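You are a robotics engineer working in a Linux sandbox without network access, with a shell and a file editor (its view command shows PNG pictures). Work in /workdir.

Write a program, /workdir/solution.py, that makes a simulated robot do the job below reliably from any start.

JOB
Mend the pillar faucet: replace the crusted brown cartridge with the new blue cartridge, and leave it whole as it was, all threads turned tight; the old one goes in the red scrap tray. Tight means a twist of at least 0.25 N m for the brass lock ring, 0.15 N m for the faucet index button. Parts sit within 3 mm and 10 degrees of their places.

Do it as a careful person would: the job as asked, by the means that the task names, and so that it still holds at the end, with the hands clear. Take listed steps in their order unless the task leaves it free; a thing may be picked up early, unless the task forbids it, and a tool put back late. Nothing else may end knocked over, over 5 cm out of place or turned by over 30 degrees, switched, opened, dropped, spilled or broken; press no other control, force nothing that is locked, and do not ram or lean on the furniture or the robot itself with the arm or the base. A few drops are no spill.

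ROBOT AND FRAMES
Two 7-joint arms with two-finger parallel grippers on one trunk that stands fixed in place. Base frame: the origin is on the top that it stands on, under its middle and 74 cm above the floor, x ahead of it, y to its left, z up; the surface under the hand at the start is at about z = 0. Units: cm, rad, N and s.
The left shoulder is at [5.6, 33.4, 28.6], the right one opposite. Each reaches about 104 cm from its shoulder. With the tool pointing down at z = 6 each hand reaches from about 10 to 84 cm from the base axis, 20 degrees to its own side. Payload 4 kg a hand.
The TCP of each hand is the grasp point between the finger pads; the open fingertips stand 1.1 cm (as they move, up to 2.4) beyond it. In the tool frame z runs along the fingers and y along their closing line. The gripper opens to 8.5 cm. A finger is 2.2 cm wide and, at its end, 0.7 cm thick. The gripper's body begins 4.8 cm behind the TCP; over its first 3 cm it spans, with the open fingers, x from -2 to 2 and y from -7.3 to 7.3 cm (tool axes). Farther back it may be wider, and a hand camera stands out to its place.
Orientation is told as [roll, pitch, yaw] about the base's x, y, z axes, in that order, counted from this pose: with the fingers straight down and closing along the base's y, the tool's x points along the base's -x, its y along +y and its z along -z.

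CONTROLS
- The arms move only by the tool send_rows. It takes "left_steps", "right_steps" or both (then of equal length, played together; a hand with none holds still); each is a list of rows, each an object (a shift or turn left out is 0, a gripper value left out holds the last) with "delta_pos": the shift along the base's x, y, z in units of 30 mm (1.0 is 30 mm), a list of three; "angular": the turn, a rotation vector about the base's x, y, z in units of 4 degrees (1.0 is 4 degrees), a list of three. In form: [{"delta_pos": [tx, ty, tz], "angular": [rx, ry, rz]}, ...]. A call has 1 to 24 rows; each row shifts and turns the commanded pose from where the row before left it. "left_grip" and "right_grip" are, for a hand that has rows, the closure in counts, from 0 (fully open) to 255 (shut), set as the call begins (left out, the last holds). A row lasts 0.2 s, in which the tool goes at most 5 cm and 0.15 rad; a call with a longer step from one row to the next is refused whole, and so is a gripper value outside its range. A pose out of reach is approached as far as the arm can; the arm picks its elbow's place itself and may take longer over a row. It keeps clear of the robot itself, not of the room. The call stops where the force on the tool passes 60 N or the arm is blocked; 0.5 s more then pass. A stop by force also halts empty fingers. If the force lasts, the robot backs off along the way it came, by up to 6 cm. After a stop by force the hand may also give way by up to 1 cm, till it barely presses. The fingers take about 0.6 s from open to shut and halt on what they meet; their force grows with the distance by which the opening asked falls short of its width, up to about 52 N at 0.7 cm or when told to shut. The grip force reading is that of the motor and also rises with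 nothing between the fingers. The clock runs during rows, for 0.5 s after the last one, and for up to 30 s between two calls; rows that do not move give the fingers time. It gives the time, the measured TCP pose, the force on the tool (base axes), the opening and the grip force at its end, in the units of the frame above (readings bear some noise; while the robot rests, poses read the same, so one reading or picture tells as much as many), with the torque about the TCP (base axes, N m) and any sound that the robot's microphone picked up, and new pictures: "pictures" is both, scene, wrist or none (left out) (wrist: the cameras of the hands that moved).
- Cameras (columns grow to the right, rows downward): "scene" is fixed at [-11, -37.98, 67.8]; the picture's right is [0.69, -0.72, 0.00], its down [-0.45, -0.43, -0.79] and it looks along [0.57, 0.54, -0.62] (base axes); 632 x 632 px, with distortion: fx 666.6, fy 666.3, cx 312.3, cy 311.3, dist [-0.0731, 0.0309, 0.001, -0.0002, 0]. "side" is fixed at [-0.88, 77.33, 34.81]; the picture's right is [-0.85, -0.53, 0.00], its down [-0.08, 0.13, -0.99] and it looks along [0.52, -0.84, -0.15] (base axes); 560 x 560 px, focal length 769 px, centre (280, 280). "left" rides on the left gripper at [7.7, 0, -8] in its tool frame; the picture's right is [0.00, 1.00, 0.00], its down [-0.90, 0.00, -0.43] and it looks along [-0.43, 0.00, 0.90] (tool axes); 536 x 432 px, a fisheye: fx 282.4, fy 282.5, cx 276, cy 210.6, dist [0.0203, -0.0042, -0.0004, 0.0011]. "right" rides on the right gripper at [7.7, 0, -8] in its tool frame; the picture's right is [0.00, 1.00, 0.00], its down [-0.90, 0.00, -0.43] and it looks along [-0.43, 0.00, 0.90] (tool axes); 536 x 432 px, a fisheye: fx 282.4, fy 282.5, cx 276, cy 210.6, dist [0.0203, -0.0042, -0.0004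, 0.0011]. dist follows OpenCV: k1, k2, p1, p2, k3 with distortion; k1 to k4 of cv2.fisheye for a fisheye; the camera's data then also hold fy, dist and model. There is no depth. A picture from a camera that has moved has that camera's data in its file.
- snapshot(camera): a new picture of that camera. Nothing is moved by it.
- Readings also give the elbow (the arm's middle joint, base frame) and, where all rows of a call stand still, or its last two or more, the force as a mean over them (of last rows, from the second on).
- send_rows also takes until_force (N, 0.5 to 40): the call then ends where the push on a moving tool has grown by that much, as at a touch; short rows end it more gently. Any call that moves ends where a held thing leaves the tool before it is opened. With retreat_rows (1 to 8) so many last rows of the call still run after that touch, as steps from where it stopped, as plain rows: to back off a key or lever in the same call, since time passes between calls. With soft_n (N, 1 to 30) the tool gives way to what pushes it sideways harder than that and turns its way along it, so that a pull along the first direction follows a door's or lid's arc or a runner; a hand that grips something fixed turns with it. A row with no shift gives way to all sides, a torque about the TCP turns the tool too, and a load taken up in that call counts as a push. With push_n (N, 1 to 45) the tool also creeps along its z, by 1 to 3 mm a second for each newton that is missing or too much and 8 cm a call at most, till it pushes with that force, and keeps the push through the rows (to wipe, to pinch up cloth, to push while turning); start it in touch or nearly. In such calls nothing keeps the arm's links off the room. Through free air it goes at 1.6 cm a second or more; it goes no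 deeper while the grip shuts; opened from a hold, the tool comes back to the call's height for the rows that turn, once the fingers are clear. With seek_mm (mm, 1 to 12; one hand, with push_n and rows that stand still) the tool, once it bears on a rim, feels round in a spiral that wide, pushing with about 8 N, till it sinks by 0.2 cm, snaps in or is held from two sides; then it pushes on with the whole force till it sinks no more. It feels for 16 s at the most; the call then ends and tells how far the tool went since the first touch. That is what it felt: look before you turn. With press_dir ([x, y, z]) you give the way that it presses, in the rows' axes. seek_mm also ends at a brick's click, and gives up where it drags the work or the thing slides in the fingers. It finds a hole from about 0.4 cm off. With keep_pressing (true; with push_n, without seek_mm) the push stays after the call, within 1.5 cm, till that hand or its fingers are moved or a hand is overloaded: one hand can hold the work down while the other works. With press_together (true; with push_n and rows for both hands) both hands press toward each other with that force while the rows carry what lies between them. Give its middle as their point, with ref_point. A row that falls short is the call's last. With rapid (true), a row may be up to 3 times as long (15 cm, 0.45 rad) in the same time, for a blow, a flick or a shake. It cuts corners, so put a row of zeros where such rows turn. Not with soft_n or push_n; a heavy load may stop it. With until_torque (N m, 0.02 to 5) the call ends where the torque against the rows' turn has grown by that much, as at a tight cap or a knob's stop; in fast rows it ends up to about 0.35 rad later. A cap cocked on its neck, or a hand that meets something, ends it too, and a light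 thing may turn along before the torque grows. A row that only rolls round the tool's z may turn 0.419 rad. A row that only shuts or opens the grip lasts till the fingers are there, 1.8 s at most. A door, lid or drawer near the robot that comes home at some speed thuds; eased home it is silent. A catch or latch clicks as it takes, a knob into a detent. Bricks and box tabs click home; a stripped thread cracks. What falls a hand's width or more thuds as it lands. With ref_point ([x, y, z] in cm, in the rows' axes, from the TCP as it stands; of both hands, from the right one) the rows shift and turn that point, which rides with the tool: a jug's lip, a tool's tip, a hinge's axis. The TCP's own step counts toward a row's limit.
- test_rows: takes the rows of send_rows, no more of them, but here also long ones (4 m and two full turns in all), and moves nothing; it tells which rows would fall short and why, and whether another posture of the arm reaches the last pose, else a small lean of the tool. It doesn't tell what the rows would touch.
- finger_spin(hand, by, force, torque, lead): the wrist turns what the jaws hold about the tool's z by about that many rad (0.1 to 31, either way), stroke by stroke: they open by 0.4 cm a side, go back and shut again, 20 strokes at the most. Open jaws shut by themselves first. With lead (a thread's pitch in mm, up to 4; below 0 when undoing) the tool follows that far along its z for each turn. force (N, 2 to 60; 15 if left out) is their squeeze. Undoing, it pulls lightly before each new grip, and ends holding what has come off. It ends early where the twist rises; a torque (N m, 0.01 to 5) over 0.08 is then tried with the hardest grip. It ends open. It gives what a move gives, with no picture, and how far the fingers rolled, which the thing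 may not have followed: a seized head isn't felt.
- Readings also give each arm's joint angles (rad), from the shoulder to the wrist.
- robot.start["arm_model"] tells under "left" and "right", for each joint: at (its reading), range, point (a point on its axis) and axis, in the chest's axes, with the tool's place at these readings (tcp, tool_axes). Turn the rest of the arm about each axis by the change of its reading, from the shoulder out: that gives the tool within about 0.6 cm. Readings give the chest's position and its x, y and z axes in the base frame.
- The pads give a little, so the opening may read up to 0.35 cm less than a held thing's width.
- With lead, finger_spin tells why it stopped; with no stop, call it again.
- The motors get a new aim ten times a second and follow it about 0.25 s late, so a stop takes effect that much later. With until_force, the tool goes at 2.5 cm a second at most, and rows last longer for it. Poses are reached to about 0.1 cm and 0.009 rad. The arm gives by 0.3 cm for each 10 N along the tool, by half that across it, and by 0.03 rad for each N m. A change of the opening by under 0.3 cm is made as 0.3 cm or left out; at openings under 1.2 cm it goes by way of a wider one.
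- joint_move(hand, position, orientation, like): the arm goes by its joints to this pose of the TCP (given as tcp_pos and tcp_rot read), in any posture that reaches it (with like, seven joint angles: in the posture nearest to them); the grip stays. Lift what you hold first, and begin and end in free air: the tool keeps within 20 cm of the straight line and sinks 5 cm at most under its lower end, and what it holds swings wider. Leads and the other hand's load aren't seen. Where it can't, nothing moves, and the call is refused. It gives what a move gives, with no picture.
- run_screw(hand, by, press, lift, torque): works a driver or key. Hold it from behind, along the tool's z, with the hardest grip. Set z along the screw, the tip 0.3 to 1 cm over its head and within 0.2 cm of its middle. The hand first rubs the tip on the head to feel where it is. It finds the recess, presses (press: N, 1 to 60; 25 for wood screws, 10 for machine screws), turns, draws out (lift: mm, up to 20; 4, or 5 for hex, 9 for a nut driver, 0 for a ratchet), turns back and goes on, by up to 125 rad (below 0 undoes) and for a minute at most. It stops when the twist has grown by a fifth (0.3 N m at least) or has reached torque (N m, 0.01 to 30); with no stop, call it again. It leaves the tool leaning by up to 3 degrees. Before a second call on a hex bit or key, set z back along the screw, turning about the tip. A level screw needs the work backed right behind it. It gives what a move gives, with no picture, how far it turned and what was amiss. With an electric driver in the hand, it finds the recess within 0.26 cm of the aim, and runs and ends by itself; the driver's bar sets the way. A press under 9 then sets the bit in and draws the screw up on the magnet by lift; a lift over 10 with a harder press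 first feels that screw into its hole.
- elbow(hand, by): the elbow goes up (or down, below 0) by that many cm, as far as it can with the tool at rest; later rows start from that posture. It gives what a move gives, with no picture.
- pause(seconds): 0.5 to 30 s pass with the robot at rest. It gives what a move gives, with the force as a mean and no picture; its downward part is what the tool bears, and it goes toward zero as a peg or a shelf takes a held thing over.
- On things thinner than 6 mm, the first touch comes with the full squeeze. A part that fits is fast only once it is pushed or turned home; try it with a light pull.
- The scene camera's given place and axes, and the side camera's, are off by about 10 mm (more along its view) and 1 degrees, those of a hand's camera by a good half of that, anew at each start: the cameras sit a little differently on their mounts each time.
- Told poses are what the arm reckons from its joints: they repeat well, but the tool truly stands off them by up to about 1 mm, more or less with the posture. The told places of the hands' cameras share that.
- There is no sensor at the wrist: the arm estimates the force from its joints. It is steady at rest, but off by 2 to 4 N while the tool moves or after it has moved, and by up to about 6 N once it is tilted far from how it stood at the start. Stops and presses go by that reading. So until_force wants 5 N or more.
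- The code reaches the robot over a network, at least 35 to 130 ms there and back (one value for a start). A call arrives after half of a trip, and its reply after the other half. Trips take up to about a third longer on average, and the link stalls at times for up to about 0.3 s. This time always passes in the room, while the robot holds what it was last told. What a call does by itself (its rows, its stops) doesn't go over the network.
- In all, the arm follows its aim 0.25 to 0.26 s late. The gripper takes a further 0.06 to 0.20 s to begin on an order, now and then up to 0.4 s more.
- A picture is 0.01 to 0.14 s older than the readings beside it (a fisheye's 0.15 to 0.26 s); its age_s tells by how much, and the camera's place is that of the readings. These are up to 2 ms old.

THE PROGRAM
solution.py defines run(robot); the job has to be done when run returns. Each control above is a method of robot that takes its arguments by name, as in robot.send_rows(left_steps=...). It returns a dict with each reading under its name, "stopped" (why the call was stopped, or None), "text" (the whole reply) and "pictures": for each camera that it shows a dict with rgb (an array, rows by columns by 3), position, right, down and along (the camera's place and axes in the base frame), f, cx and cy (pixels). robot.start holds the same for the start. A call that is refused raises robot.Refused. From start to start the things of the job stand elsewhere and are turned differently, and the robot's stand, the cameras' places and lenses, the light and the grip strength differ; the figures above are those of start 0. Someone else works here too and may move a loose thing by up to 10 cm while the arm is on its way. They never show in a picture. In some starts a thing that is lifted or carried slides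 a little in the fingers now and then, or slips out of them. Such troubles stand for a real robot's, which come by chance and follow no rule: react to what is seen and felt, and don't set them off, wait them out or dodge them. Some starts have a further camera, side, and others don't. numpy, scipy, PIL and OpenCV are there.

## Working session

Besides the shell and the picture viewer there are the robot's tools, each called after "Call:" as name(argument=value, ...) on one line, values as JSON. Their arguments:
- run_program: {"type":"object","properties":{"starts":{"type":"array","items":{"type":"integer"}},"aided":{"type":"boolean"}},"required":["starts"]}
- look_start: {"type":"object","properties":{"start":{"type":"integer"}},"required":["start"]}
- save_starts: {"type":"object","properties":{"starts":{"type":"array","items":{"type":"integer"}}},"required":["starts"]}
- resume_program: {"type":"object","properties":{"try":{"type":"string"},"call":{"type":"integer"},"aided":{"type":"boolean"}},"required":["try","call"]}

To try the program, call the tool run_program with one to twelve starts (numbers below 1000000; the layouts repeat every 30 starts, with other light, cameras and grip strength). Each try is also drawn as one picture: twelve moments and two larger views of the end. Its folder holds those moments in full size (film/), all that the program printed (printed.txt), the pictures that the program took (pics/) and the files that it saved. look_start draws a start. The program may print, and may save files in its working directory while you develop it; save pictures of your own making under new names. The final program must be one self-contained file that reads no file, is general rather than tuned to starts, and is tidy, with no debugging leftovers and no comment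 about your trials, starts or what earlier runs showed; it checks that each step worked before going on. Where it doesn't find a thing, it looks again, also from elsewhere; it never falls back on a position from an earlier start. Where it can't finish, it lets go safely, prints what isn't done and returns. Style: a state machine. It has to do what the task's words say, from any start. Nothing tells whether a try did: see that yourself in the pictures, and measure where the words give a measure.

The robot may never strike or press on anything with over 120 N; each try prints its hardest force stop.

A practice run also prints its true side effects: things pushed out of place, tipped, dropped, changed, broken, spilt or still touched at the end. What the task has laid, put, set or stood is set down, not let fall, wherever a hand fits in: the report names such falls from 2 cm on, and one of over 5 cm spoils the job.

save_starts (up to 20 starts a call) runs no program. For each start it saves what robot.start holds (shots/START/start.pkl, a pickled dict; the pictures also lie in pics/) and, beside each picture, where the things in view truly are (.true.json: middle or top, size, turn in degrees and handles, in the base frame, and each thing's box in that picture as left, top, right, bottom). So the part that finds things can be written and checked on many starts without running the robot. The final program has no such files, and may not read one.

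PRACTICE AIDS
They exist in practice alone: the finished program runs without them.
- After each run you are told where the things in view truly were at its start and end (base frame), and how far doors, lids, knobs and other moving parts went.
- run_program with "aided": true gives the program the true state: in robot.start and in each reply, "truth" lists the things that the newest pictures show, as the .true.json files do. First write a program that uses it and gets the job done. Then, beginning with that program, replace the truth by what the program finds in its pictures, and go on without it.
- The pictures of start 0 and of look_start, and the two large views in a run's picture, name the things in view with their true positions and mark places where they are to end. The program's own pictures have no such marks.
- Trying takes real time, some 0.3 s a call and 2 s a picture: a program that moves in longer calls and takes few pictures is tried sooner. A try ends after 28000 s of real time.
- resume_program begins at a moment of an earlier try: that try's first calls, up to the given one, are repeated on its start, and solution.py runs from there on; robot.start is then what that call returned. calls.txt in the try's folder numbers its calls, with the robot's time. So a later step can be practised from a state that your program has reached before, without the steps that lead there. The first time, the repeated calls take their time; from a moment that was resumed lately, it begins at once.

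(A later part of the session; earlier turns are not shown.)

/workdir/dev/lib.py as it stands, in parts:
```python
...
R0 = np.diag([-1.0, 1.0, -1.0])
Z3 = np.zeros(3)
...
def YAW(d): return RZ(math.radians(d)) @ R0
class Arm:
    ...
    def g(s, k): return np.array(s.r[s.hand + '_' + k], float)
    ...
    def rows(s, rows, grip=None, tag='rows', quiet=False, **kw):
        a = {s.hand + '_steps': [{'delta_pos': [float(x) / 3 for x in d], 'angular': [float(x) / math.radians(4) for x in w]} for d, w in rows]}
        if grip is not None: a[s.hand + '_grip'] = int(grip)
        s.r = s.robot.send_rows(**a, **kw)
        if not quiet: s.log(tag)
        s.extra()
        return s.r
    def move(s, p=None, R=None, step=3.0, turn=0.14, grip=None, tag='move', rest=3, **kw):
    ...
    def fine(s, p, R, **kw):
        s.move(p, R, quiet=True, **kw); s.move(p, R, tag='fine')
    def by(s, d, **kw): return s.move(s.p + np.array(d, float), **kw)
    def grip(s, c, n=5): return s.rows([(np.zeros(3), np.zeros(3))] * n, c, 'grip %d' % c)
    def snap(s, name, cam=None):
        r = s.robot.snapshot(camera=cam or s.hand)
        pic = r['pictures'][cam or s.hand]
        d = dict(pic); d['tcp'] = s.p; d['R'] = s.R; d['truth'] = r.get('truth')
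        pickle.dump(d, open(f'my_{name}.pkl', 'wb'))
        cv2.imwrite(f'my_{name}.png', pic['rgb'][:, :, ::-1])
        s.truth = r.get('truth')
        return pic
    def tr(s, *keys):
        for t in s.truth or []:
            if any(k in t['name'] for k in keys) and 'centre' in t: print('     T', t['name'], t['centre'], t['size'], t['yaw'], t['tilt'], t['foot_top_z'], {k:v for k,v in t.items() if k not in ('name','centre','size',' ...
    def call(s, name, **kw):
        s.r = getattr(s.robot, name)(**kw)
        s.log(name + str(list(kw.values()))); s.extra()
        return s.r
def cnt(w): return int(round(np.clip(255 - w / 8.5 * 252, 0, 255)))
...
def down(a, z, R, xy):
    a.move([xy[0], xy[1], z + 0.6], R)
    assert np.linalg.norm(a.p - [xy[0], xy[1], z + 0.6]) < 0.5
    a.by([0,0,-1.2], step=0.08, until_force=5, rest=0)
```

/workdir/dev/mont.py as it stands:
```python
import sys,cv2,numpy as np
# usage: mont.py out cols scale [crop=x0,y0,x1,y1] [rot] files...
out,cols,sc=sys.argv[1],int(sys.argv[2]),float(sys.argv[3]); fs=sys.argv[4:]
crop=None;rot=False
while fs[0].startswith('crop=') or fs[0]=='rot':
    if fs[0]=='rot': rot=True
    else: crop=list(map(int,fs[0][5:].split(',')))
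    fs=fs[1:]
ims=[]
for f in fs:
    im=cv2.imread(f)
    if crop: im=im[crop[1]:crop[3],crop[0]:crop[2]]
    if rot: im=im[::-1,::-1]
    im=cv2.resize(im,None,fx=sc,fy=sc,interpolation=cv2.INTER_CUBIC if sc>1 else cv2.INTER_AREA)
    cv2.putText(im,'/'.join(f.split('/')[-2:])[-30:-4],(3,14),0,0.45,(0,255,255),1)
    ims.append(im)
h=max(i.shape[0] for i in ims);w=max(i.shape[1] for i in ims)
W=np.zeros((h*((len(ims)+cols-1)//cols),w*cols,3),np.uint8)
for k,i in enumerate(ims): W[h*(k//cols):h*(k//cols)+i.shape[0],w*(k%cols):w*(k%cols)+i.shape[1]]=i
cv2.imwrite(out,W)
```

View /workdir/v/a.png

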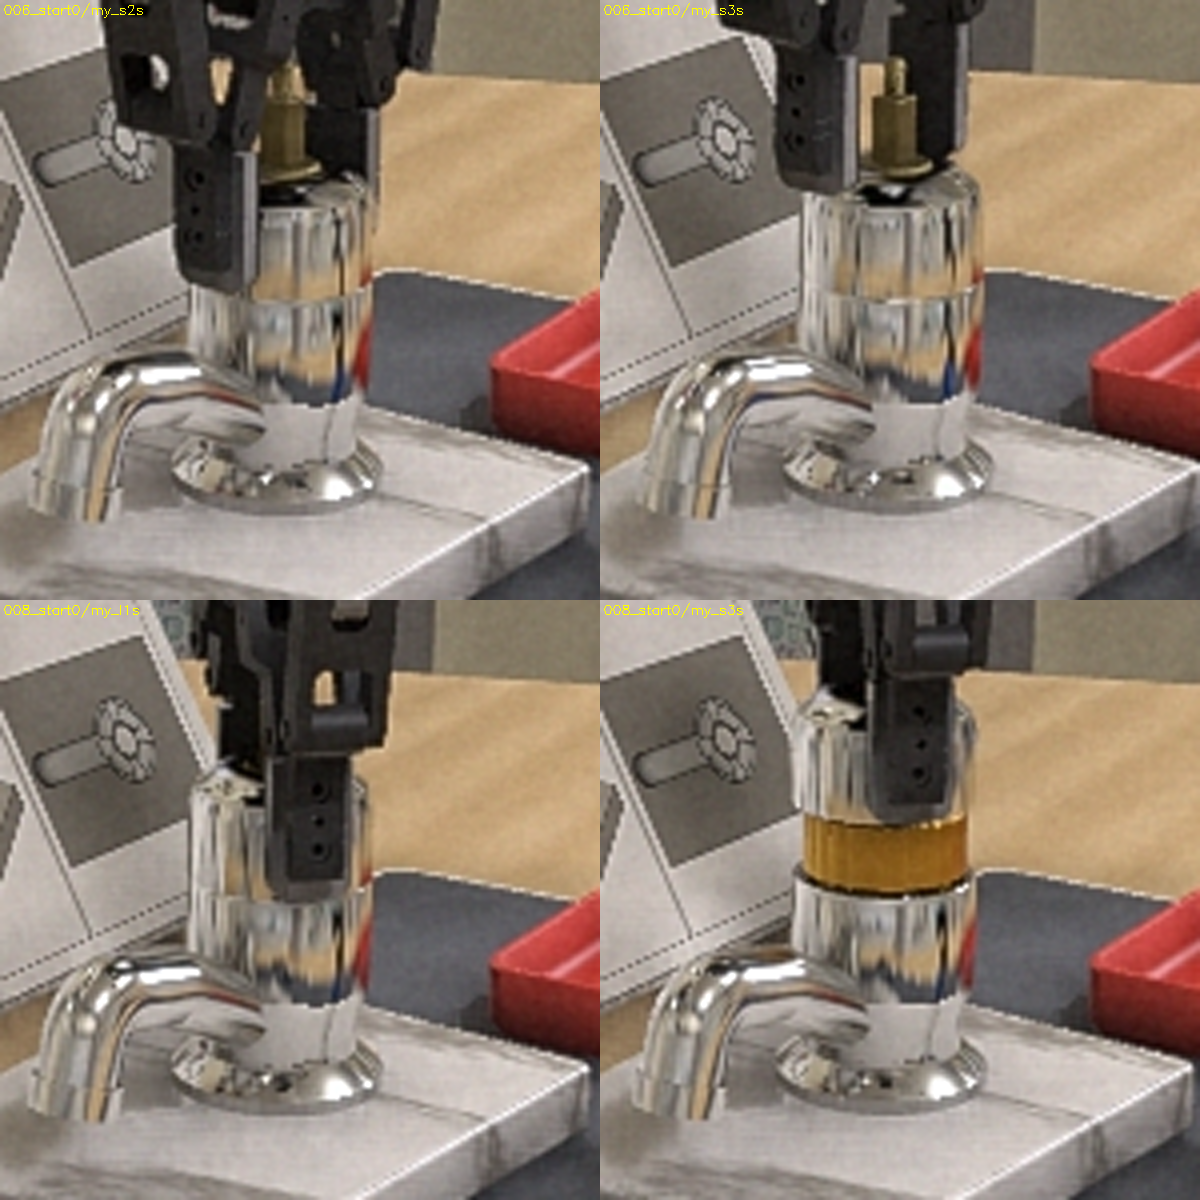

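```bash
cd /workdir; cat > dev/e1.py <<'E'
def run(robot):
    a = Arm(robot, 'right'); b = Arm(robot, 'left')
    F = np.array([37.9, 6.45, 0])
    b.move([38, 58, 35], R0)
    R = YAW(44)
    a.by([0,0,2], step=0.15); a.by([0,0,5], step=0.6); a.snap('s4'); a.tr('ring', 'crust', 'shroud', 'pillar')
    a.move([38, 29, 21], R)
    down(a, 3.1, R, (38,29)); a.grip(cnt(7)); a.by([0,0,4]); a.snap('ps'); a.tr('shroud')
    a.move([38, 29, 21], R)
    R = YAW(-6)
    a.move([F[0], F[1], 19], R, grip=cnt(6.5)); a.snap('r0'); a.snap('r0s', 'side')
    a.fine([F[0], F[1], 11.45], R); a.snap('r1')
    a.grip(255); a.snap('r2'); 
    for i in range(12):
        a.rows([(np.array([0,0,0.15]), Z3)] + [(Z3, Z3)] * 3)
        if a.r['stopped']: break
    a.snap('r3s','side'); a.tr('ring', 'pillar')
E
cat dev/lib.py dev/e1.py > solution.py
```

```text
(no output)
```

Call:
resume_program(try="runs/007_start0", call=86, aided=true)

```text
start 0: the program ran to its end; ended at 338 s after 32 calls; force stops 0; side effects: tp ring is still touched; picture: runs/009_start0/film.png
truly, at the start (base frame, cm): pillar faucet on its stone block middle [38.1, 8.5, 5.4], turned -96.0 degrees; new blue cartridge middle [26.8, 4.0, 4.8], turned -163.0 degrees; cross handle middle [37.9, 6.5, 12.8], turned -96.0 degrees; faucet bell shroud middle [37.9, 6.5, 10.3], turned -96.0 degrees; faucet index button middle [37.9, 6.5, 14.4], turned -96.0 degrees; red scrap tray top [30.7, -9.4, 1.2], turned -90.0 degrees; faucet leaflet middle [61.1, 4.5, 13.3], turned -92.0 degrees; red scrap tray middle [30.7, -9.4, 2.0], turned -90.0 degrees; grey work board middle [34.2, 7.6, 0.4], turned -90.0 degrees; left sliding door middle [80.0, 7.0, 29.5], slid to 51.9 (shut 0.0, open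 51.9)
truly, at the end (base frame, cm): pillar faucet on its stone block middle [38.0, 8.2, 6.3], turned -96.0 degrees; new blue cartridge middle [26.8, 4.0, 4.8], turned -163.0 degrees; cross handle middle [26.0, 29.0, 1.7], turned -96.0 degrees; brass lock ring middle [37.8, 6.3, 10.8], turned -96.0 degrees; faucet bell shroud middle [38.0, 29.1, 2.3], turned -97.0 degrees; faucet index button middle [25.9, 20.0, 1.5], turned -51.0 degrees; crusted brown cartridge middle [37.8, 6.3, 11.7], turned -96.0 degrees; red scrap tray top [30.6, -9.4, 1.2], turned -90.0 degrees; grey work board middle [34.2, 7.6, 0.4], turned -90.0 degrees; red scrap tray middle [30.6, -9.4, 2.0], turned -90.0 degrees; faucet leaflet middle [61.1, 4.5, 13.3], turned -92.0 degrees
truly, parts that move: left sliding door slides from 0 (shut) to 519 (open) mm: 519 at the start, 519 to 519 on the way, 519 at the end
p=None
[310.2] move: p=[38.04 29.1 7.16] rot=[0.0 -0.002 0.768] F=[-0.4 0.0 0.6] T=[-0.06 -0.14 0.04] w=6.93 gf=0.1 j7=2.601 stop=None
     T faucet bell shroud [38.0, 29.1, 2.3] [5.1, 5.1, 3.0] -97.0 0 [0.8, 3.8] 
[312.5] move: p=[37.92 28.94 20.98] rot=[0.0 -0.002 0.768] F=[0.5 -0.1 0.7] T=[-0.02 0.15 -0.05] w=6.93 gf=0.0 j7=2.782 stop=None
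[315.7] move: p=[37.95 6.5 19.03] rot=[-0.007 0.005 -0.105] F=[-0.2 -0.7 0.5] T=[0.13 0.05 0.11] w=6.4 gf=0.2 j7=1.791 stop=None
[319.1] fine: p=[37.97 6.43 11.49] rot=[0.0 -0.002 -0.105] F=[1.5 0.2 1.4] T=[-0.1 0.13 0.24] w=6.44 gf=0.1 j7=1.73 stop=None
[321.1] grip 255: p=[37.93 6.21 11.51] rot=[-0.002 0.0 -0.105] F=[1.8 -3.7 2.1] T=[0.01 -0.02 0.34] w=4.44 gf=51.2 j7=1.73 stop=None
[322.6] rows: p=[37.93 6.22 11.51] rot=[-0.002 0.001 -0.107] F=[2.1 -4.9 1.6] T=[0.1 0.03 0.37] w=4.44 gf=51.8 j7=1.731 stop=None
[324.0] rows: p=[37.93 6.22 11.51] rot=[-0.004 0.001 -0.107] F=[3.1 -3.2 -3.5] T=[0.06 -0.01 0.39] w=4.44 gf=51.8 j7=1.733 stop=None
[325.3] rows: p=[37.93 6.22 11.51] rot=[-0.004 0.003 -0.107] F=[3.6 -2.5 -4.8] T=[-0.26 0.14 0.17] w=4.44 gf=51.2 j7=1.733 stop=None
[326.7] rows: p=[37.93 6.22 11.51] rot=[-0.004 0.003 -0.107] F=[4.2 -1.7 -9.1] T=[-0.01 0.11 0.23] w=4.44 gf=51.0 j7=1.733 stop=None
[328.1] rows: p=[37.92 6.33 11.59] rot=[-0.007 0.003 -0.106] F=[1.9 -2.3 -15.1] T=[-0.24 0.16 0.15] w=4.44 gf=51.7 j7=1.733 stop=None
[329.5] rows: p=[37.92 6.37 11.68] rot=[-0.007 0.003 -0.105] F=[2.0 -0.5 -16.8] T=[-0.3 0.19 0.15] w=4.44 gf=51.3 j7=1.733 stop=None
[330.8] rows: p=[37.87 6.32 11.75] rot=[-0.009 0.005 -0.105] F=[2.5 -0.4 -17.5] T=[-0.27 0.28 0.2] w=4.44 gf=51.5 j7=1.735 stop=None
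[332.2] rows: p=[37.88 6.32 11.89] rot=[-0.009 0.005 -0.105] F=[2.4 0.4 -17.5] T=[-0.38 0.26 0.14] w=4.44 gf=51.6 j7=1.735 stop=None
[333.6] rows: p=[37.88 6.34 12.04] rot=[-0.009 0.005 -0.105] F=[2.1 0.6 -17.4] T=[-0.42 0.17 0.19] w=4.44 gf=51.6 j7=1.737 stop=None
[334.9] rows: p=[37.89 6.32 12.17] rot=[-0.009 0.005 -0.105] F=[2.0 0.3 -17.2] T=[-0.32 0.18 0.16] w=4.44 gf=51.6 j7=1.738 stop=None
[336.3] rows: p=[37.88 6.34 12.33] rot=[-0.009 0.005 -0.105] F=[2.2 0.2 -16.3] T=[-0.36 0.21 0.09] w=4.44 gf=50.9 j7=1.738 stop=None
[337.7] rows: p=[37.87 6.31 12.44] rot=[-0.009 0.005 -0.105] F=[2.0 0.2 -16.4] T=[-0.36 0.22 0.09] w=4.44 gf=51.3 j7=1.74 stop=None
     T pillar faucet on its stone block [37.9, 8.2, 6.3] [17.0, 12.4, 9.2] -96.0 1 [1.4, 11.1] 
     T brass lock ring [37.8, 6.3, 10.8] [4.5, 4.5, 1.8] -96.0 1 [9.8, 11.7]
```

```bash
cd /workdir; r=$(ls -d runs/* | tail -1); echo $r; head -22 $r/printed.txt | cut -c1-170; tail -18 $r/calls.txt | head -5
```

```text
runs/009_start0
[290.8] move: p=[37.95 57.93 35.03] rot=[0.0 0.0 -0.005] F=[-1.1 -0.4 -0.4] T=[0.17 -0.33 -0.24] w=0.0 gf=41.7 j7=2.896 stop=None
[294.7] move: p=[37.96 6.53 13.11] rot=[0.004 0.002 0.77] F=[-0.2 -0.3 1.5] T=[0.09 -0.13 0.05] w=5.04 gf=51.3 j7=2.484 stop=None
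     | heard: pop
[297.9] move: p=[37.92 6.52 18.1] rot=[0.003 0.003 0.768] F=[0.7 0.4 0.3] T=[-0.01 0.24 -0.04] w=5.04 gf=51.4 j7=2.527 stop=None
     T pillar faucet on its stone block [38.0, 8.2, 5.4] [17.0, 12.4, 9.2] -96.0 0 [0.8, 10.0] 
     T brass lock ring [37.8, 6.2, 9.9] [4.5, 4.5, 1.8] -96.0 0 [9.0, 10.8] 
     T faucet bell shroud [37.9, 6.5, 17.3] [5.1, 5.1, 3.0] -96.0 0 [15.7, 18.8] 
     T crusted brown cartridge [37.8, 6.2, 10.7] [3.3, 3.0, 7.9] -96.0 0 [6.8, 14.7] 
[301.2] move: p=[38.02 28.89 20.91] rot=[0.003 0.001 0.768] F=[0.6 0.1 0.8] T=[0.03 -0.06 0.3] w=5.04 gf=51.1 j7=2.806 stop=None
[303.7] move: p=[38.06 29.09 3.79] rot=[0.0 -0.002 0.768] F=[0.6 0.9 1.1] T=[0.08 0.18 0.15] w=5.04 gf=51.6 j7=2.583 stop=None
[306.8] move: p=[38.06 29.1 3.15] rot=[0.0 -0.002 0.768] F=[0.3 1.1 2.9] T=[-0.04 0.12 0.21] w=5.04 gf=51.2 j7=2.583 stop=stopped in row 13 (right hand): the force on the
     | stopped in row 13 (right hand): the force on the tool changed by as much as was asked; the commanded pose now lies on the row's line, as far along as the tool got
[308.6] grip 47: p=[38.07 29.11 3.15] rot=[0.0 -0.002 0.768] F=[0.1 1.1 2.3] T=[-0.05 0.09 0.21] w=6.93 gf=0.0 j7=2.583 stop=None
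[310.2] move: p=[38.04 29.1 7.16] rot=[0.0 -0.002 0.768] F=[-0.4 0.0 0.6] T=[-0.06 -0.14 0.04] w=6.93 gf=0.1 j7=2.601 stop=None
     T faucet bell shroud [38.0, 29.1, 2.3] [5.1, 5.1, 3.0] -97.0 0 [0.8, 3.8] 
[312.5] move: p=[37.92 28.94 20.98] rot=[0.0 -0.002 0.768] F=[0.5 -0.1 0.7] T=[-0.02 0.15 -0.05] w=6.93 gf=0.0 j7=2.782 stop=None
[315.7] move: p=[37.95 6.5 19.03] rot=[-0.007 0.005 -0.105] F=[-0.2 -0.7 0.5] T=[0.13 0.05 0.11] w=6.4 gf=0.2 j7=1.791 stop=None
[319.1] fine: p=[37.97 6.43 11.49] rot=[0.0 -0.002 -0.105] F=[1.5 0.2 1.4] T=[-0.1 0.13 0.24] w=6.44 gf=0.1 j7=1.73 stop=None
[321.1] grip 255: p=[37.93 6.21 11.51] rot=[-0.002 0.0 -0.105] F=[1.8 -3.7 2.1] T=[0.01 -0.02 0.34] w=4.44 gf=51.2 j7=1.73 stop=None
[322.6] rows: p=[37.93 6.22 11.51] rot=[-0.002 0.001 -0.107] F=[2.1 -4.9 1.6] T=[0.1 0.03 0.37] w=4.44 gf=51.8 j7=1.731 stop=None
[324.0] rows: p=[37.93 6.22 11.51] rot=[-0.004 0.001 -0.107] F=[3.1 -3.2 -3.5] T=[0.06 -0.01 0.39] w=4.44 gf=51.8 j7=1.733 stop=None
[325.3] rows: p=[37.93 6.22 11.51] rot=[-0.004 0.003 -0.107] F=[3.6 -2.5 -4.8] T=[-0.26 0.14 0.17] w=4.44 gf=51.2 j7=1.733 stop=None
101 317.7 s send_rows
102 319.1 s send_rows
103 319.1 s snapshot
104 321.1 s send_rows
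105 321.2 s snapshot
```

```bash
cd /workdir; cat > dev/e1.py <<'E'
def run(robot):
    a = Arm(robot, 'right'); b = Arm(robot, 'left')
    F = np.array([37.82, 6.22, 0])
    R = YAW(-6)
    a.fine([F[0], F[1], 11.45], R)
    for i in range(6):
        a.call('finger_spin', hand='right', by=-6.28, force=40, lead=-2.0)
        a.snap(f'r4{i}s', 'side'); a.tr('ring', 'pillar')
        if a.g('grip_force') > 5: break
    a.snap('r5')
    a.by([0,0,6], step=0.6); a.snap('r6'); a.snap('r6s', 'side'); a.tr('ring', 'pillar', 'crust')
    a.move([38, 21.5, 21], R0)
    down(a, 3.3, R0, (38,21.5)); a.grip(cnt(5.6)); a.by([0,0,4]); a.snap('pr'); a.tr('ring')
    a.move([38, 21.5, 21], R0)
    a.move([F[0], F[1], 19], R, grip=cnt(4.5)); a.snap('c0'); a.snap('c0s', 'side')
    a.fine([F[0], F[1], 12.9], R); a.snap('c1')
    a.grip(255); a.snap('c2'); 
    for i in range(10):
        a.rows([(np.array([0,0,0.15]), Z3)] + [(Z3, Z3)] * 3)
        if a.r['stopped']: break
    a.snap('c3s','side'); a.tr('crust', 'pillar')
E
cat dev/lib.py dev/e1.py > solution.py
```

```text
(no output)
```

Call:
resume_program(try="runs/009_start0", call=103, aided=true)

```text
start 0: the program ran to its end; ended at 585 s after 44 calls; force stops 0; side effects: tp ring is still touched; picture: runs/010_start0/film.png
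truly, at the start (base frame, cm): pillar faucet on its stone block middle [38.1, 8.5, 5.4], turned -96.0 degrees; new blue cartridge middle [26.8, 4.0, 4.8], turned -163.0 degrees; cross handle middle [37.9, 6.5, 12.8], turned -96.0 degrees; faucet bell shroud middle [37.9, 6.5, 10.3], turned -96.0 degrees; faucet index button middle [37.9, 6.5, 14.4], turned -96.0 degrees; red scrap tray top [30.7, -9.4, 1.2], turned -90.0 degrees; faucet leaflet middle [61.1, 4.5, 13.3], turned -92.0 degrees; red scrap tray middle [30.7, -9.4, 2.0], turned -90.0 degrees; grey work board middle [34.2, 7.6, 0.4], turned -90.0 degrees; left sliding door middle [80.0, 7.0, 29.5], slid to 51.9 (shut 0.0, open 51.9)
truly, at the end (base frame, cm): pillar faucet on its stone block middle [38.0, 8.2, 5.4], turned -96.0 degrees; new blue cartridge middle [26.8, 4.0, 4.8], turned -163.0 degrees; cross handle middle [26.0, 29.0, 1.7], turned -96.0 degrees; brass lock ring middle [37.9, 6.2, 12.1], turned 160.0 degrees; faucet bell shroud middle [38.0, 29.1, 2.3], turned -97.0 degrees; faucet index button middle [25.9, 20.0, 1.5], turned -51.0 degrees; crusted brown cartridge middle [37.8, 6.2, 10.8], turned -96.0 degrees; red scrap tray top [30.7, -9.4, 1.2], turned -90.0 degrees; grey work board middle [34.2, 7.6, 0.4], turned -90.0 degrees; red scrap tray middle [30.7, -9.4, 2.0], turned -90.0 degrees; faucet leaflet middle [61.1, 4.5, 13.3], turned -92.0 degrees; left sliding door middle [80.0, 7.0, 29.5], slid to 51.9 (shut 0.0, open 51.9)
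truly, parts that move: left sliding door slides from 0 (shut) to 519 (open) mm: 519 at the start, 519 to 519 on the way, 519 at the end
far along as the tool got
     | stopped in row 6 (right hand): the force on the tool changed by as much as was asked; the commanded pose now lies on the row's line, as far along as the tool got
[559.4] grip 89: p=[37.93 21.48 4.23] rot=[0.006 0.002 0.005] F=[-1.0 0.2 1.2] T=[0.0 -0.02 0.13] w=5.6 gf=0.0 j7=1.756 stop=None
[561.0] move: p=[37.99 21.47 8.25] rot=[0.006 0.002 0.005] F=[1.7 1.2 0.8] T=[-0.32 0.24 0.06] w=5.6 gf=0.0 j7=1.775 stop=None
     T brass lock ring [37.8, 6.2, 10.7] [4.5, 4.5, 1.8] 163.0 0 [9.8, 11.6] 
[563.2] move: p=[38.02 21.54 21.05] rot=[0.0 0.0 -0.005] F=[-0.1 1.7 0.7] T=[-0.23 -0.11 0.14] w=5.6 gf=0.0 j7=1.843 stop=None
[565.6] move: p=[37.79 6.24 18.92] rot=[-0.007 0.002 -0.101] F=[-1.6 1.2 0.5] T=[-0.05 -0.36 0.07] w=4.48 gf=0.1 j7=1.765 stop=None
[569.0] fine: p=[37.79 6.23 12.86] rot=[0.002 0.0 -0.108] F=[0.2 1.9 0.7] T=[-0.37 0.15 0.23] w=4.48 gf=0.0 j7=1.71 stop=None
[570.8] grip 255: p=[37.79 6.22 12.89] rot=[0.002 0.0 -0.099] F=[-0.3 1.6 1.0] T=[-0.33 0.04 0.25] w=4.38 gf=51.3 j7=1.717 stop=None
[572.3] rows: p=[37.79 6.22 12.89] rot=[0.002 0.0 -0.099] F=[0.0 1.9 -1.9] T=[-0.31 0.04 0.25] w=4.38 gf=51.0 j7=1.717 stop=None
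[573.7] rows: p=[37.88 6.2 13.17] rot=[0.002 0.0 -0.101] F=[0.9 1.7 -0.5] T=[-0.22 0.16 0.13] w=4.3 gf=50.3 j7=1.721 stop=None
[575.1] rows: p=[37.88 6.21 13.35] rot=[0.002 0.0 -0.099] F=[1.1 1.6 -0.3] T=[-0.25 0.18 0.09] w=4.3 gf=49.4 j7=1.723 stop=None
[576.4] rows: p=[37.86 6.19 13.47] rot=[0.002 0.0 -0.099] F=[1.2 0.8 0.5] T=[-0.15 0.16 0.06] w=4.3 gf=49.4 j7=1.723 stop=None
[578.0] rows: p=[37.85 6.19 13.62] rot=[0.002 0.0 -0.099] F=[1.8 -0.1 0.0] T=[0.03 0.2 0.12] w=4.3 gf=48.6 j7=1.724 stop=None
[579.3] rows: p=[37.83 6.18 13.77] rot=[0.002 0.0 -0.099] F=[1.9 0.2 0.2] T=[-0.07 0.2 0.14] w=4.3 gf=49.2 j7=1.724 stop=None
[580.7] rows: p=[37.81 6.18 13.94] rot=[0.002 0.0 -0.099] F=[1.1 0.0 0.6] T=[-0.1 0.01 0.14] w=4.3 gf=49.9 j7=1.726 stop=None
[582.1] rows: p=[37.82 6.18 14.02] rot=[0.002 0.0 -0.099] F=[0.7 0.8 0.7] T=[-0.23 -0.05 0.17] w=4.3 gf=48.9 j7=1.728 stop=None
[583.5] rows: p=[37.8 6.15 14.22] rot=[0.002 0.0 -0.099] F=[0.9 0.6 1.3] T=[-0.16 -0.05 0.12] w=4.3 gf=48.9 j7=1.728 stop=None
[584.8] rows: p=[37.85 6.18 14.36] rot=[0.002 0.0 -0.099] F=[0.2 0.1 1.6] T=[0.01 -0.05 0.21] w=4.3 gf=49.6 j7=1.73 stop=None
     T pillar faucet on its stone block [38.0, 8.2, 5.4] [17.0, 12.4, 9.2] -96.0 0 [0.8, 10.0] 
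     T crusted brown cartridge [37.8, 6.2, 10.8] [3.3, 3.0, 7.9] -96.0 0 [6.8, 14.7]
```

```bash
cd /workdir; r=$(ls -d runs/* | tail -1); echo $r; head -32 $r/printed.txt | cut -c1-200; tail -1 $r/calls.txt
```

```text
runs/010_start0
[321.9] fine: p=[37.81 6.19 11.39] rot=[0.0 -0.002 -0.103] F=[1.5 1.2 1.5] T=[-0.21 0.18 0.18] w=6.4 gf=0.0 j7=1.728 stop=None
[360.3] finger_spin['right' -6.28 40 -2.0]: p=[37.82 6.26 11.8] rot=[-0.009 0.006 -0.114] F=[0.3 1.8 0.8] T=[-0.22 0.04 0.16] w=6.65 gf=0.1 j7=1.703 stop=None
     | fingers rolled: -6.283
     | strokes: 3
     T pillar faucet on its stone block [38.0, 8.2, 5.4] [17.0, 12.4, 9.2] -96.0 0 [0.8, 10.0] 
     T brass lock ring [37.8, 6.2, 10.1] [4.5, 4.5, 1.8] -96.0 0 [9.2, 11.0] 
[398.9] finger_spin['right' -6.28 40 -2.0]: p=[37.85 6.24 12.03] rot=[-0.011 -0.001 -0.115] F=[0.5 0.7 1.2] T=[0.06 0.08 0.04] w=6.65 gf=0.1 j7=1.688 stop=None
     | fingers rolled: -6.283
     | strokes: 3
     T pillar faucet on its stone block [38.0, 8.2, 5.4] [17.0, 12.4, 9.2] -96.0 0 [0.8, 10.0] 
     T brass lock ring [37.8, 6.2, 10.3] [4.5, 4.5, 1.8] -97.0 0 [9.4, 11.2] 
[437.5] finger_spin['right' -6.28 40 -2.0]: p=[37.9 6.2 12.29] rot=[-0.002 -0.01 -0.112] F=[-0.1 0.2 1.6] T=[-0.09 -0.13 0.19] w=6.65 gf=0.1 j7=1.682 stop=None
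     | fingers rolled: -6.283
     | strokes: 3
     T pillar faucet on its stone block [38.0, 8.2, 5.4] [17.0, 12.4, 9.2] -96.0 0 [0.8, 10.0] 
     T brass lock ring [37.8, 6.2, 10.5] [4.5, 4.5, 1.8] -97.0 0 [9.6, 11.4] 
[476.6] finger_spin['right' -6.28 40 -2.0]: p=[37.81 6.2 12.5] rot=[0.019 -0.013 -0.114] F=[1.1 1.2 2.5] T=[-0.1 0.09 0.08] w=6.65 gf=0.1 j7=1.676 stop=None
     | fingers rolled: -6.283
     | strokes: 3
     T pillar faucet on its stone block [38.0, 8.2, 5.4] [17.0, 12.4, 9.2] -96.0 0 [0.8, 10.0] 
     T brass lock ring [37.8, 6.2, 10.7] [4.5, 4.5, 1.8] -97.0 0 [9.8, 11.6] 
[534.2] finger_spin['right' -6.28 40 -2.0]: p=[37.7 6.2 12.73] rot=[0.016 -0.012 -0.162] F=[0.5 -0.2 1.5] T=[0.11 0.01 -0.01] w=6.65 gf=0.0 j7=1.63 stop=None
     | fingers rolled: -6.283
     | strokes: 6
     T pillar faucet on its stone block [38.0, 8.2, 5.4] [17.0, 12.4, 9.2] -96.0 0 [0.8, 10.0] 
     T brass lock ring [37.8, 6.2, 10.7] [4.5, 4.5, 1.8] 166.0 0 [9.8, 11.6] 
[547.5] finger_spin['right' -6.28 40 -2.0]: p=[37.7 6.18 12.75] rot=[0.009 -0.011 0.101] F=[1.9 1.1 1.2] T=[0.01 0.32 0.25] w=6.61 gf=0.2 j7=1.857 stop=it turns too hard or the strokes slip at about 1
     | fingers rolled: -0.279
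     | strokes: 2
     | stopped: it turns too hard, or the strokes slip, at about 1.11 N m
     T pillar faucet on its stone block [38.0, 8.2, 5.4] [17.0, 12.4, 9.2] -96.0 0 [0.8, 10.0] 
     T brass lock ring [37.8, 6.2, 10.7] [4.5, 4.5, 1.8] 163.0 0 [9.8, 11.6] 
147 584.9 s snapshot
```

```bash
cd /workdir; r=runs/010_start0; grep -n finger_spin $r/calls.txt; python3 dev/mont.py v/a.png 4 3.6 crop=260,320,390,450 runs/009_start0/my_r0s.png $r/my_r43s.png $r/my_r44s.png $r/my_r45s.png $r/my_r6s.png $r/my_c3s.png; python3 dev/mont.py v/b.png 4 2.3 crop=175,150,378,380 runs/009_start0/my_r0.png runs/009_start0/my_r2.png $r/my_r5.png $r/my_c0.png;  cat > dev/vs.py <<'E'
import cv2,numpy as np,sys
ims=[cv2.imread(f) for f in sys.argv[2:]];w=max(a.shape[1] for a in ims)
cv2.imwrite(sys.argv[1],np.vstack([np.pad(x,((0,0),(0,w-x.shape[1]),(0,0))) for x in ims]))
E
python3 dev/vs.py v/c.png v/a.png v/b.png
```

```text
27:27 92.0 s finger_spin
29:29 129.7 s finger_spin
31:31 166.5 s finger_spin
33:33 186.5 s finger_spin
35:35 216.5 s finger_spin
37:37 233.4 s finger_spin
106:106 360.3 s finger_spin
108:108 398.9 s finger_spin
110:110 437.5 s finger_spin
112:112 476.6 s finger_spin
114:114 534.2 s finger_spin
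116:116 547.5 s finger_spin
```

View /workdir/v/c.png

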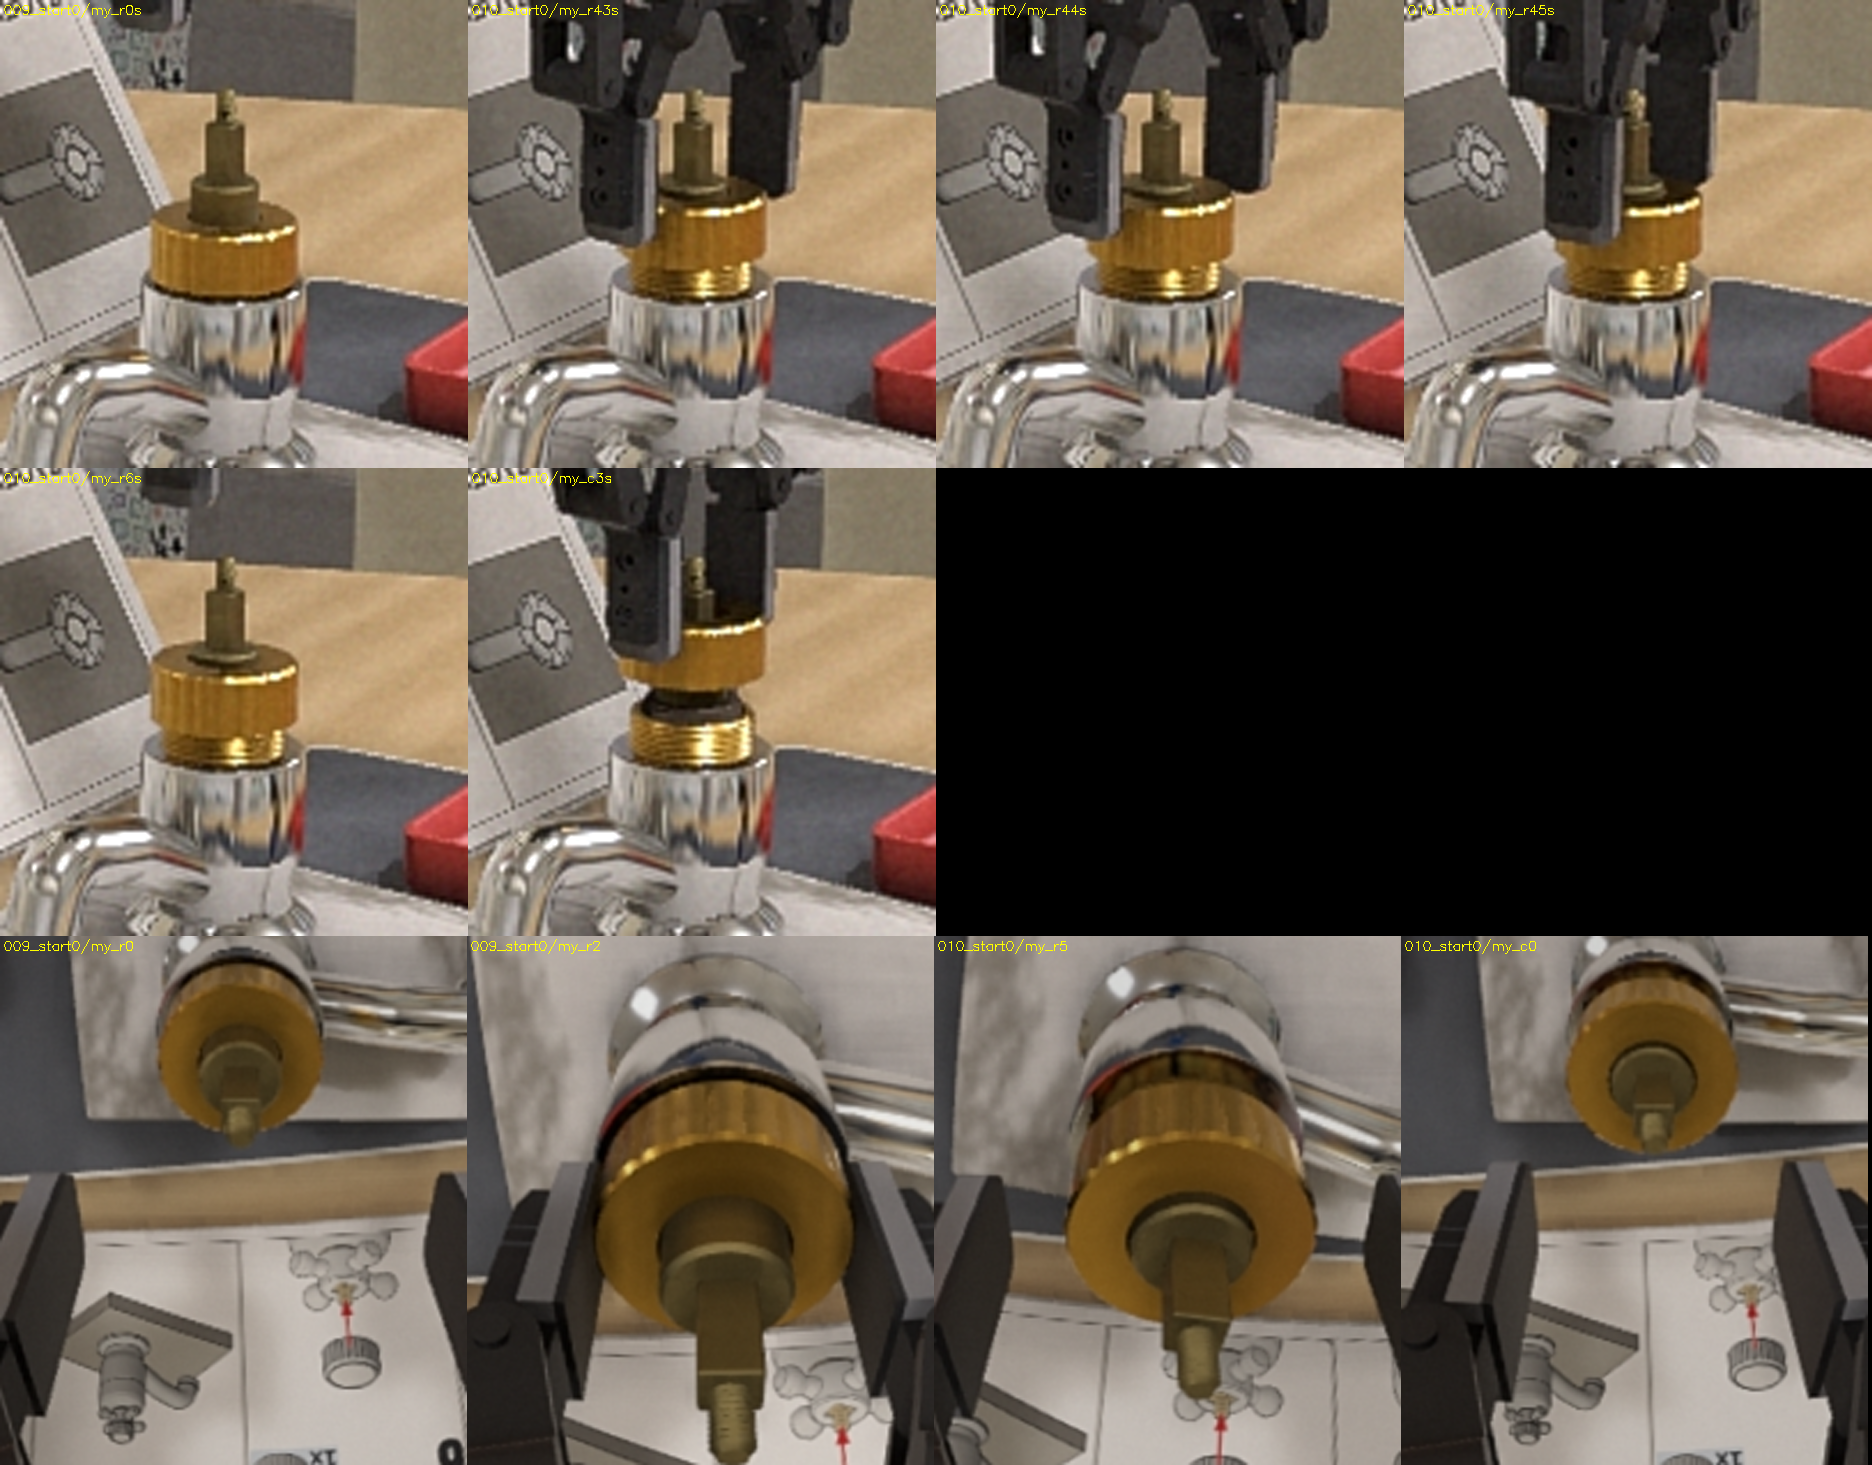

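```bash
cd /workdir; cat > dev/e1.py <<'E'
def run(robot):
    a = Arm(robot, 'right'); b = Arm(robot, 'left')
    F = np.array([37.82, 6.22, 0])
    R = YAW(-6)
    a.by([0,0,5], step=1); a.snap('r6')
    a.move([38, 21.5, 21], R0)
    down(a, 3.9, R0, (38,21.5)); a.grip(cnt(5.6)); a.by([0,0,4]); a.snap('pr'); a.tr('ring')
    a.move([38, 21.5, 21], R0)
    a.move([F[0], F[1], 17], R, grip=cnt(4.5)); a.snap('c0'); a.snap('c0s', 'side')
    a.fine([F[0], F[1], 12.9], R); a.snap('c1')
    a.grip(255); a.snap('c2'); 
    for i in range(8):
        a.rows([(np.array([0,0,0.15]), Z3)] + [(Z3, Z3)] * 2)
        if a.r['stopped']: break
    a.snap('c3s','side'); a.tr('crust', 'pillar')
E
cat dev/lib.py dev/e1.py > solution.py
```

```text
(no output)
```

Call:
resume_program(try="runs/010_start0", call=147, aided=true)

```text
start 0: the program ran to its end; ended at 618 s after 26 calls; force stops 0; side effects: tp old is still touched; picture: runs/011_start0/film.png
truly, at the start (base frame, cm): pillar faucet on its stone block middle [38.1, 8.5, 5.4], turned -96.0 degrees; new blue cartridge middle [26.8, 4.0, 4.8], turned -163.0 degrees; cross handle middle [37.9, 6.5, 12.8], turned -96.0 degrees; faucet bell shroud middle [37.9, 6.5, 10.3], turned -96.0 degrees; faucet index button middle [37.9, 6.5, 14.4], turned -96.0 degrees; red scrap tray top [30.7, -9.4, 1.2], turned -90.0 degrees; faucet leaflet middle [61.1, 4.5, 13.3], turned -92.0 degrees; red scrap tray middle [30.7, -9.4, 2.0], turned -90.0 degrees; grey work board middle [34.2, 7.6, 0.4], turned -90.0 degrees; left sliding door middle [80.0, 7.0, 29.5], slid to 51.9 (shut 0.0, open 51.9)
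truly, at the end (base frame, cm): pillar faucet on its stone block middle [37.9, 8.1, 5.4], turned -96.0 degrees; new blue cartridge middle [26.8, 4.0, 4.8], turned -163.0 degrees; cross handle middle [26.0, 29.0, 1.7], turned -96.0 degrees; brass lock ring middle [38.0, 21.5, 1.7], turned 166.0 degrees; faucet bell shroud middle [38.0, 29.1, 2.3], turned -97.0 degrees; faucet index button middle [25.9, 20.0, 1.5], turned -51.0 degrees; crusted brown cartridge middle [37.7, 6.2, 11.5], turned -96.0 degrees; red scrap tray top [30.6, -9.4, 1.2], turned -90.0 degrees; grey work board middle [34.2, 7.6, 0.4], turned -90.0 degrees; red scrap tray middle [30.6, -9.4, 2.0], turned -90.0 degrees; faucet leaflet middle [61.1, 4.5, 13.3], turned -92.0 degrees
truly, parts that move: left sliding door slides from 0 (shut) to 519 (open) mm: 519 at the start, 519 to 519 on the way, 519 at the end
2] F=[0.3 -0.6 2.7] T=[0.17 0.06 0.1] w=4.3 gf=49.2 j7=1.756 stop=stopped in row 11 (right hand): the force on the tool changed by as much as was asked; the commanded pose now lies on the row's line as far along as the tool got
     | stopped in row 11 (right hand): the force on the tool changed by as much as was asked; the commanded pose now lies on the row's line, as far along as the tool got
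[596.8] grip 89: p=[38.01 21.58 3.91] rot=[0.0 0.006 0.003] F=[0.1 2.3 2.5] T=[0.1 -0.05 0.13] w=5.53 gf=0.2 j7=1.758 stop=None
[598.3] move: p=[38.03 21.45 7.94] rot=[0.002 0.004 0.002] F=[-0.5 1.0 0.4] T=[-0.08 -0.2 0.08] w=5.53 gf=0.0 j7=1.773 stop=None
     T brass lock ring [38.0, 21.5, 1.7] [4.5, 4.5, 1.8] 166.0 0 [0.8, 2.6] 
[600.6] move: p=[37.95 21.6 20.95] rot=[-0.001 -0.003 0.001] F=[0.3 1.3 0.0] T=[-0.21 -0.06 -0.06] w=5.53 gf=0.0 j7=1.847 stop=None
[603.0] move: p=[37.83 6.16 17.01] rot=[0.0 -0.004 -0.107] F=[0.8 0.6 1.5] T=[-0.1 0.09 0.07] w=4.44 gf=0.1 j7=1.742 stop=None
[606.1] fine: p=[37.84 6.25 12.88] rot=[0.0 0.005 -0.105] F=[0.7 0.5 1.1] T=[-0.1 -0.01 0.08] w=4.44 gf=0.1 j7=1.716 stop=None
[608.1] grip 255: p=[37.93 6.2 12.94] rot=[-0.002 -0.005 -0.106] F=[2.4 -0.2 2.0] T=[-0.2 0.04 0.07] w=2.06 gf=51.6 j7=1.709 stop=None
[609.4] rows: p=[37.92 6.2 12.94] rot=[-0.002 -0.007 -0.106] F=[2.4 0.0 0.5] T=[-0.43 0.04 -0.02] w=2.06 gf=51.9 j7=1.707 stop=None
[610.6] rows: p=[37.92 6.2 12.94] rot=[-0.002 -0.007 -0.106] F=[3.1 1.2 -3.4] T=[-0.37 -0.02 0.0] w=2.06 gf=51.9 j7=1.707 stop=None
[611.8] rows: p=[37.92 6.2 12.94] rot=[-0.002 -0.007 -0.106] F=[3.4 1.7 -5.3] T=[-0.33 -0.05 0.0] w=2.06 gf=52.0 j7=1.707 stop=None
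[613.0] rows: p=[37.91 6.2 12.95] rot=[-0.002 -0.007 -0.106] F=[4.0 2.5 -9.0] T=[-0.24 -0.07 0.05] w=2.06 gf=51.9 j7=1.707 stop=None
[614.1] rows: p=[37.86 6.2 12.99] rot=[-0.002 -0.005 -0.107] F=[3.7 2.2 -9.7] T=[-0.18 -0.09 0.03] w=2.06 gf=51.5 j7=1.707 stop=None
[615.3] rows: p=[37.79 6.15 13.08] rot=[-0.002 -0.003 -0.107] F=[3.3 3.0 -11.0] T=[-0.13 -0.04 0.05] w=2.06 gf=51.7 j7=1.709 stop=None
[616.5] rows: p=[37.75 6.13 13.52] rot=[-0.004 -0.001 -0.105] F=[-0.6 -0.2 -10.9] T=[-0.12 0.13 0.1] w=2.06 gf=52.0 j7=1.714 stop=None
[617.7] rows: p=[37.8 6.21 13.7] rot=[-0.002 -0.001 -0.105] F=[-1.3 -0.8 -10.9] T=[-0.1 0.19 0.11] w=2.06 gf=51.4 j7=1.716 stop=None
     T pillar faucet on its stone block [37.9, 8.1, 5.4] [17.0, 12.4, 9.2] -96.0 0 [0.8, 10.0] 
     T crusted brown cartridge [37.7, 6.2, 11.5] [3.3, 3.0, 7.9] -96.0 0 [7.6, 15.5]
```

```bash
cd /workdir; r=$(ls -d runs/* | tail -1); echo $r; head -8 $r/printed.txt | cut -c1-200; tail -1 $r/calls.txt
```

```text
runs/011_start0
[587.1] move: p=[37.83 6.2 19.37] rot=[0.002 0.0 -0.1] F=[-0.2 2.0 -0.5] T=[-0.26 -0.09 -0.05] w=4.3 gf=49.1 j7=1.77 stop=None
[589.6] move: p=[37.99 21.52 21.02] rot=[-0.002 -0.002 -0.005] F=[-0.3 1.4 0.8] T=[0.0 -0.11 0.2] w=4.3 gf=49.4 j7=1.843 stop=None
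[592.0] move: p=[38.03 21.48 4.52] rot=[0.002 0.006 0.003] F=[0.3 0.5 1.0] T=[-0.05 -0.01 0.15] w=4.3 gf=49.3 j7=1.759 stop=None
[594.8] move: p=[38.01 21.53 3.91] rot=[0.002 0.006 0.002] F=[0.3 -0.6 2.7] T=[0.17 0.06 0.1] w=4.3 gf=49.2 j7=1.756 stop=stopped in row 11 (right hand): the force on the tool changed by as much as wa
     | stopped in row 11 (right hand): the force on the tool changed by as much as was asked; the commanded pose now lies on the row's line, as far along as the tool got
[596.8] grip 89: p=[38.01 21.58 3.91] rot=[0.0 0.006 0.003] F=[0.1 2.3 2.5] T=[0.1 -0.05 0.13] w=5.53 gf=0.2 j7=1.758 stop=None
[598.3] move: p=[38.03 21.45 7.94] rot=[0.002 0.004 0.002] F=[-0.5 1.0 0.4] T=[-0.08 -0.2 0.08] w=5.53 gf=0.0 j7=1.773 stop=None
     T brass lock ring [38.0, 21.5, 1.7] [4.5, 4.5, 1.8] 166.0 0 [0.8, 2.6] 
173 617.8 s snapshot
```

```bash
cd /workdir; cat > dev/e1.py <<'E'
def run(robot):
    a = Arm(robot, 'right'); b = Arm(robot, 'left')
    F = np.array([37.75, 6.17, 0]); N = np.array([26.8, 4.0, 0])
    R = YAW(-6)
    for i in range(4):
        a.rows([(np.array([0,0,0.2]), Z3)] * 4)
    a.by([0,0,3]); a.snap('c4'); a.snap('c4s', 'side'); a.tr('crust', 'pillar')
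    a.move([30.7, -9.4, 20], R)
    down(a, 7.3, R, (30.7,-9.4)); a.grip(cnt(4)); a.by([0,0,5]); a.snap('pc'); a.tr('crust')
    a.move([30.7, -9.4, 20], R)
    a.move([F[0], F[1], 20], R, rest=0)
    a.move([F[0]+7, F[1], 10], R); a.snap('k0')
    a.move([F[0]+7, F[1], 20], R, rest=0)
    a.move([F[0], F[1], 13.5], R); a.snap('k1')
    a.move([F[0], F[1], 20], R, rest=0)
    a.move([N[0], N[1], 20], YAW(17), rest=0)
    a.move([N[0]-0.5, N[1], 11.6], YAW(17)); a.snap('n0')
    a.move([N[0], N[1], 7], YAW(17)); a.snap('n1')
    a.move([N[0], N[1], 18], YAW(17), rest=0)
    a.move([N[0], N[1], 18], YAW(107), rest=0)
    a.move([N[0], N[1], 7], YAW(107)); a.snap('n2')
    a.move([N[0], N[1], 18], YAW(107), rest=0)
    a.move([N[0], N[1], 18], YAW(-73), rest=0)
    a.move([N[0], N[1], 7], YAW(-73)); a.snap('n3')
E
cat dev/lib.py dev/e1.py > solution.py
```

```text
(no output)
```

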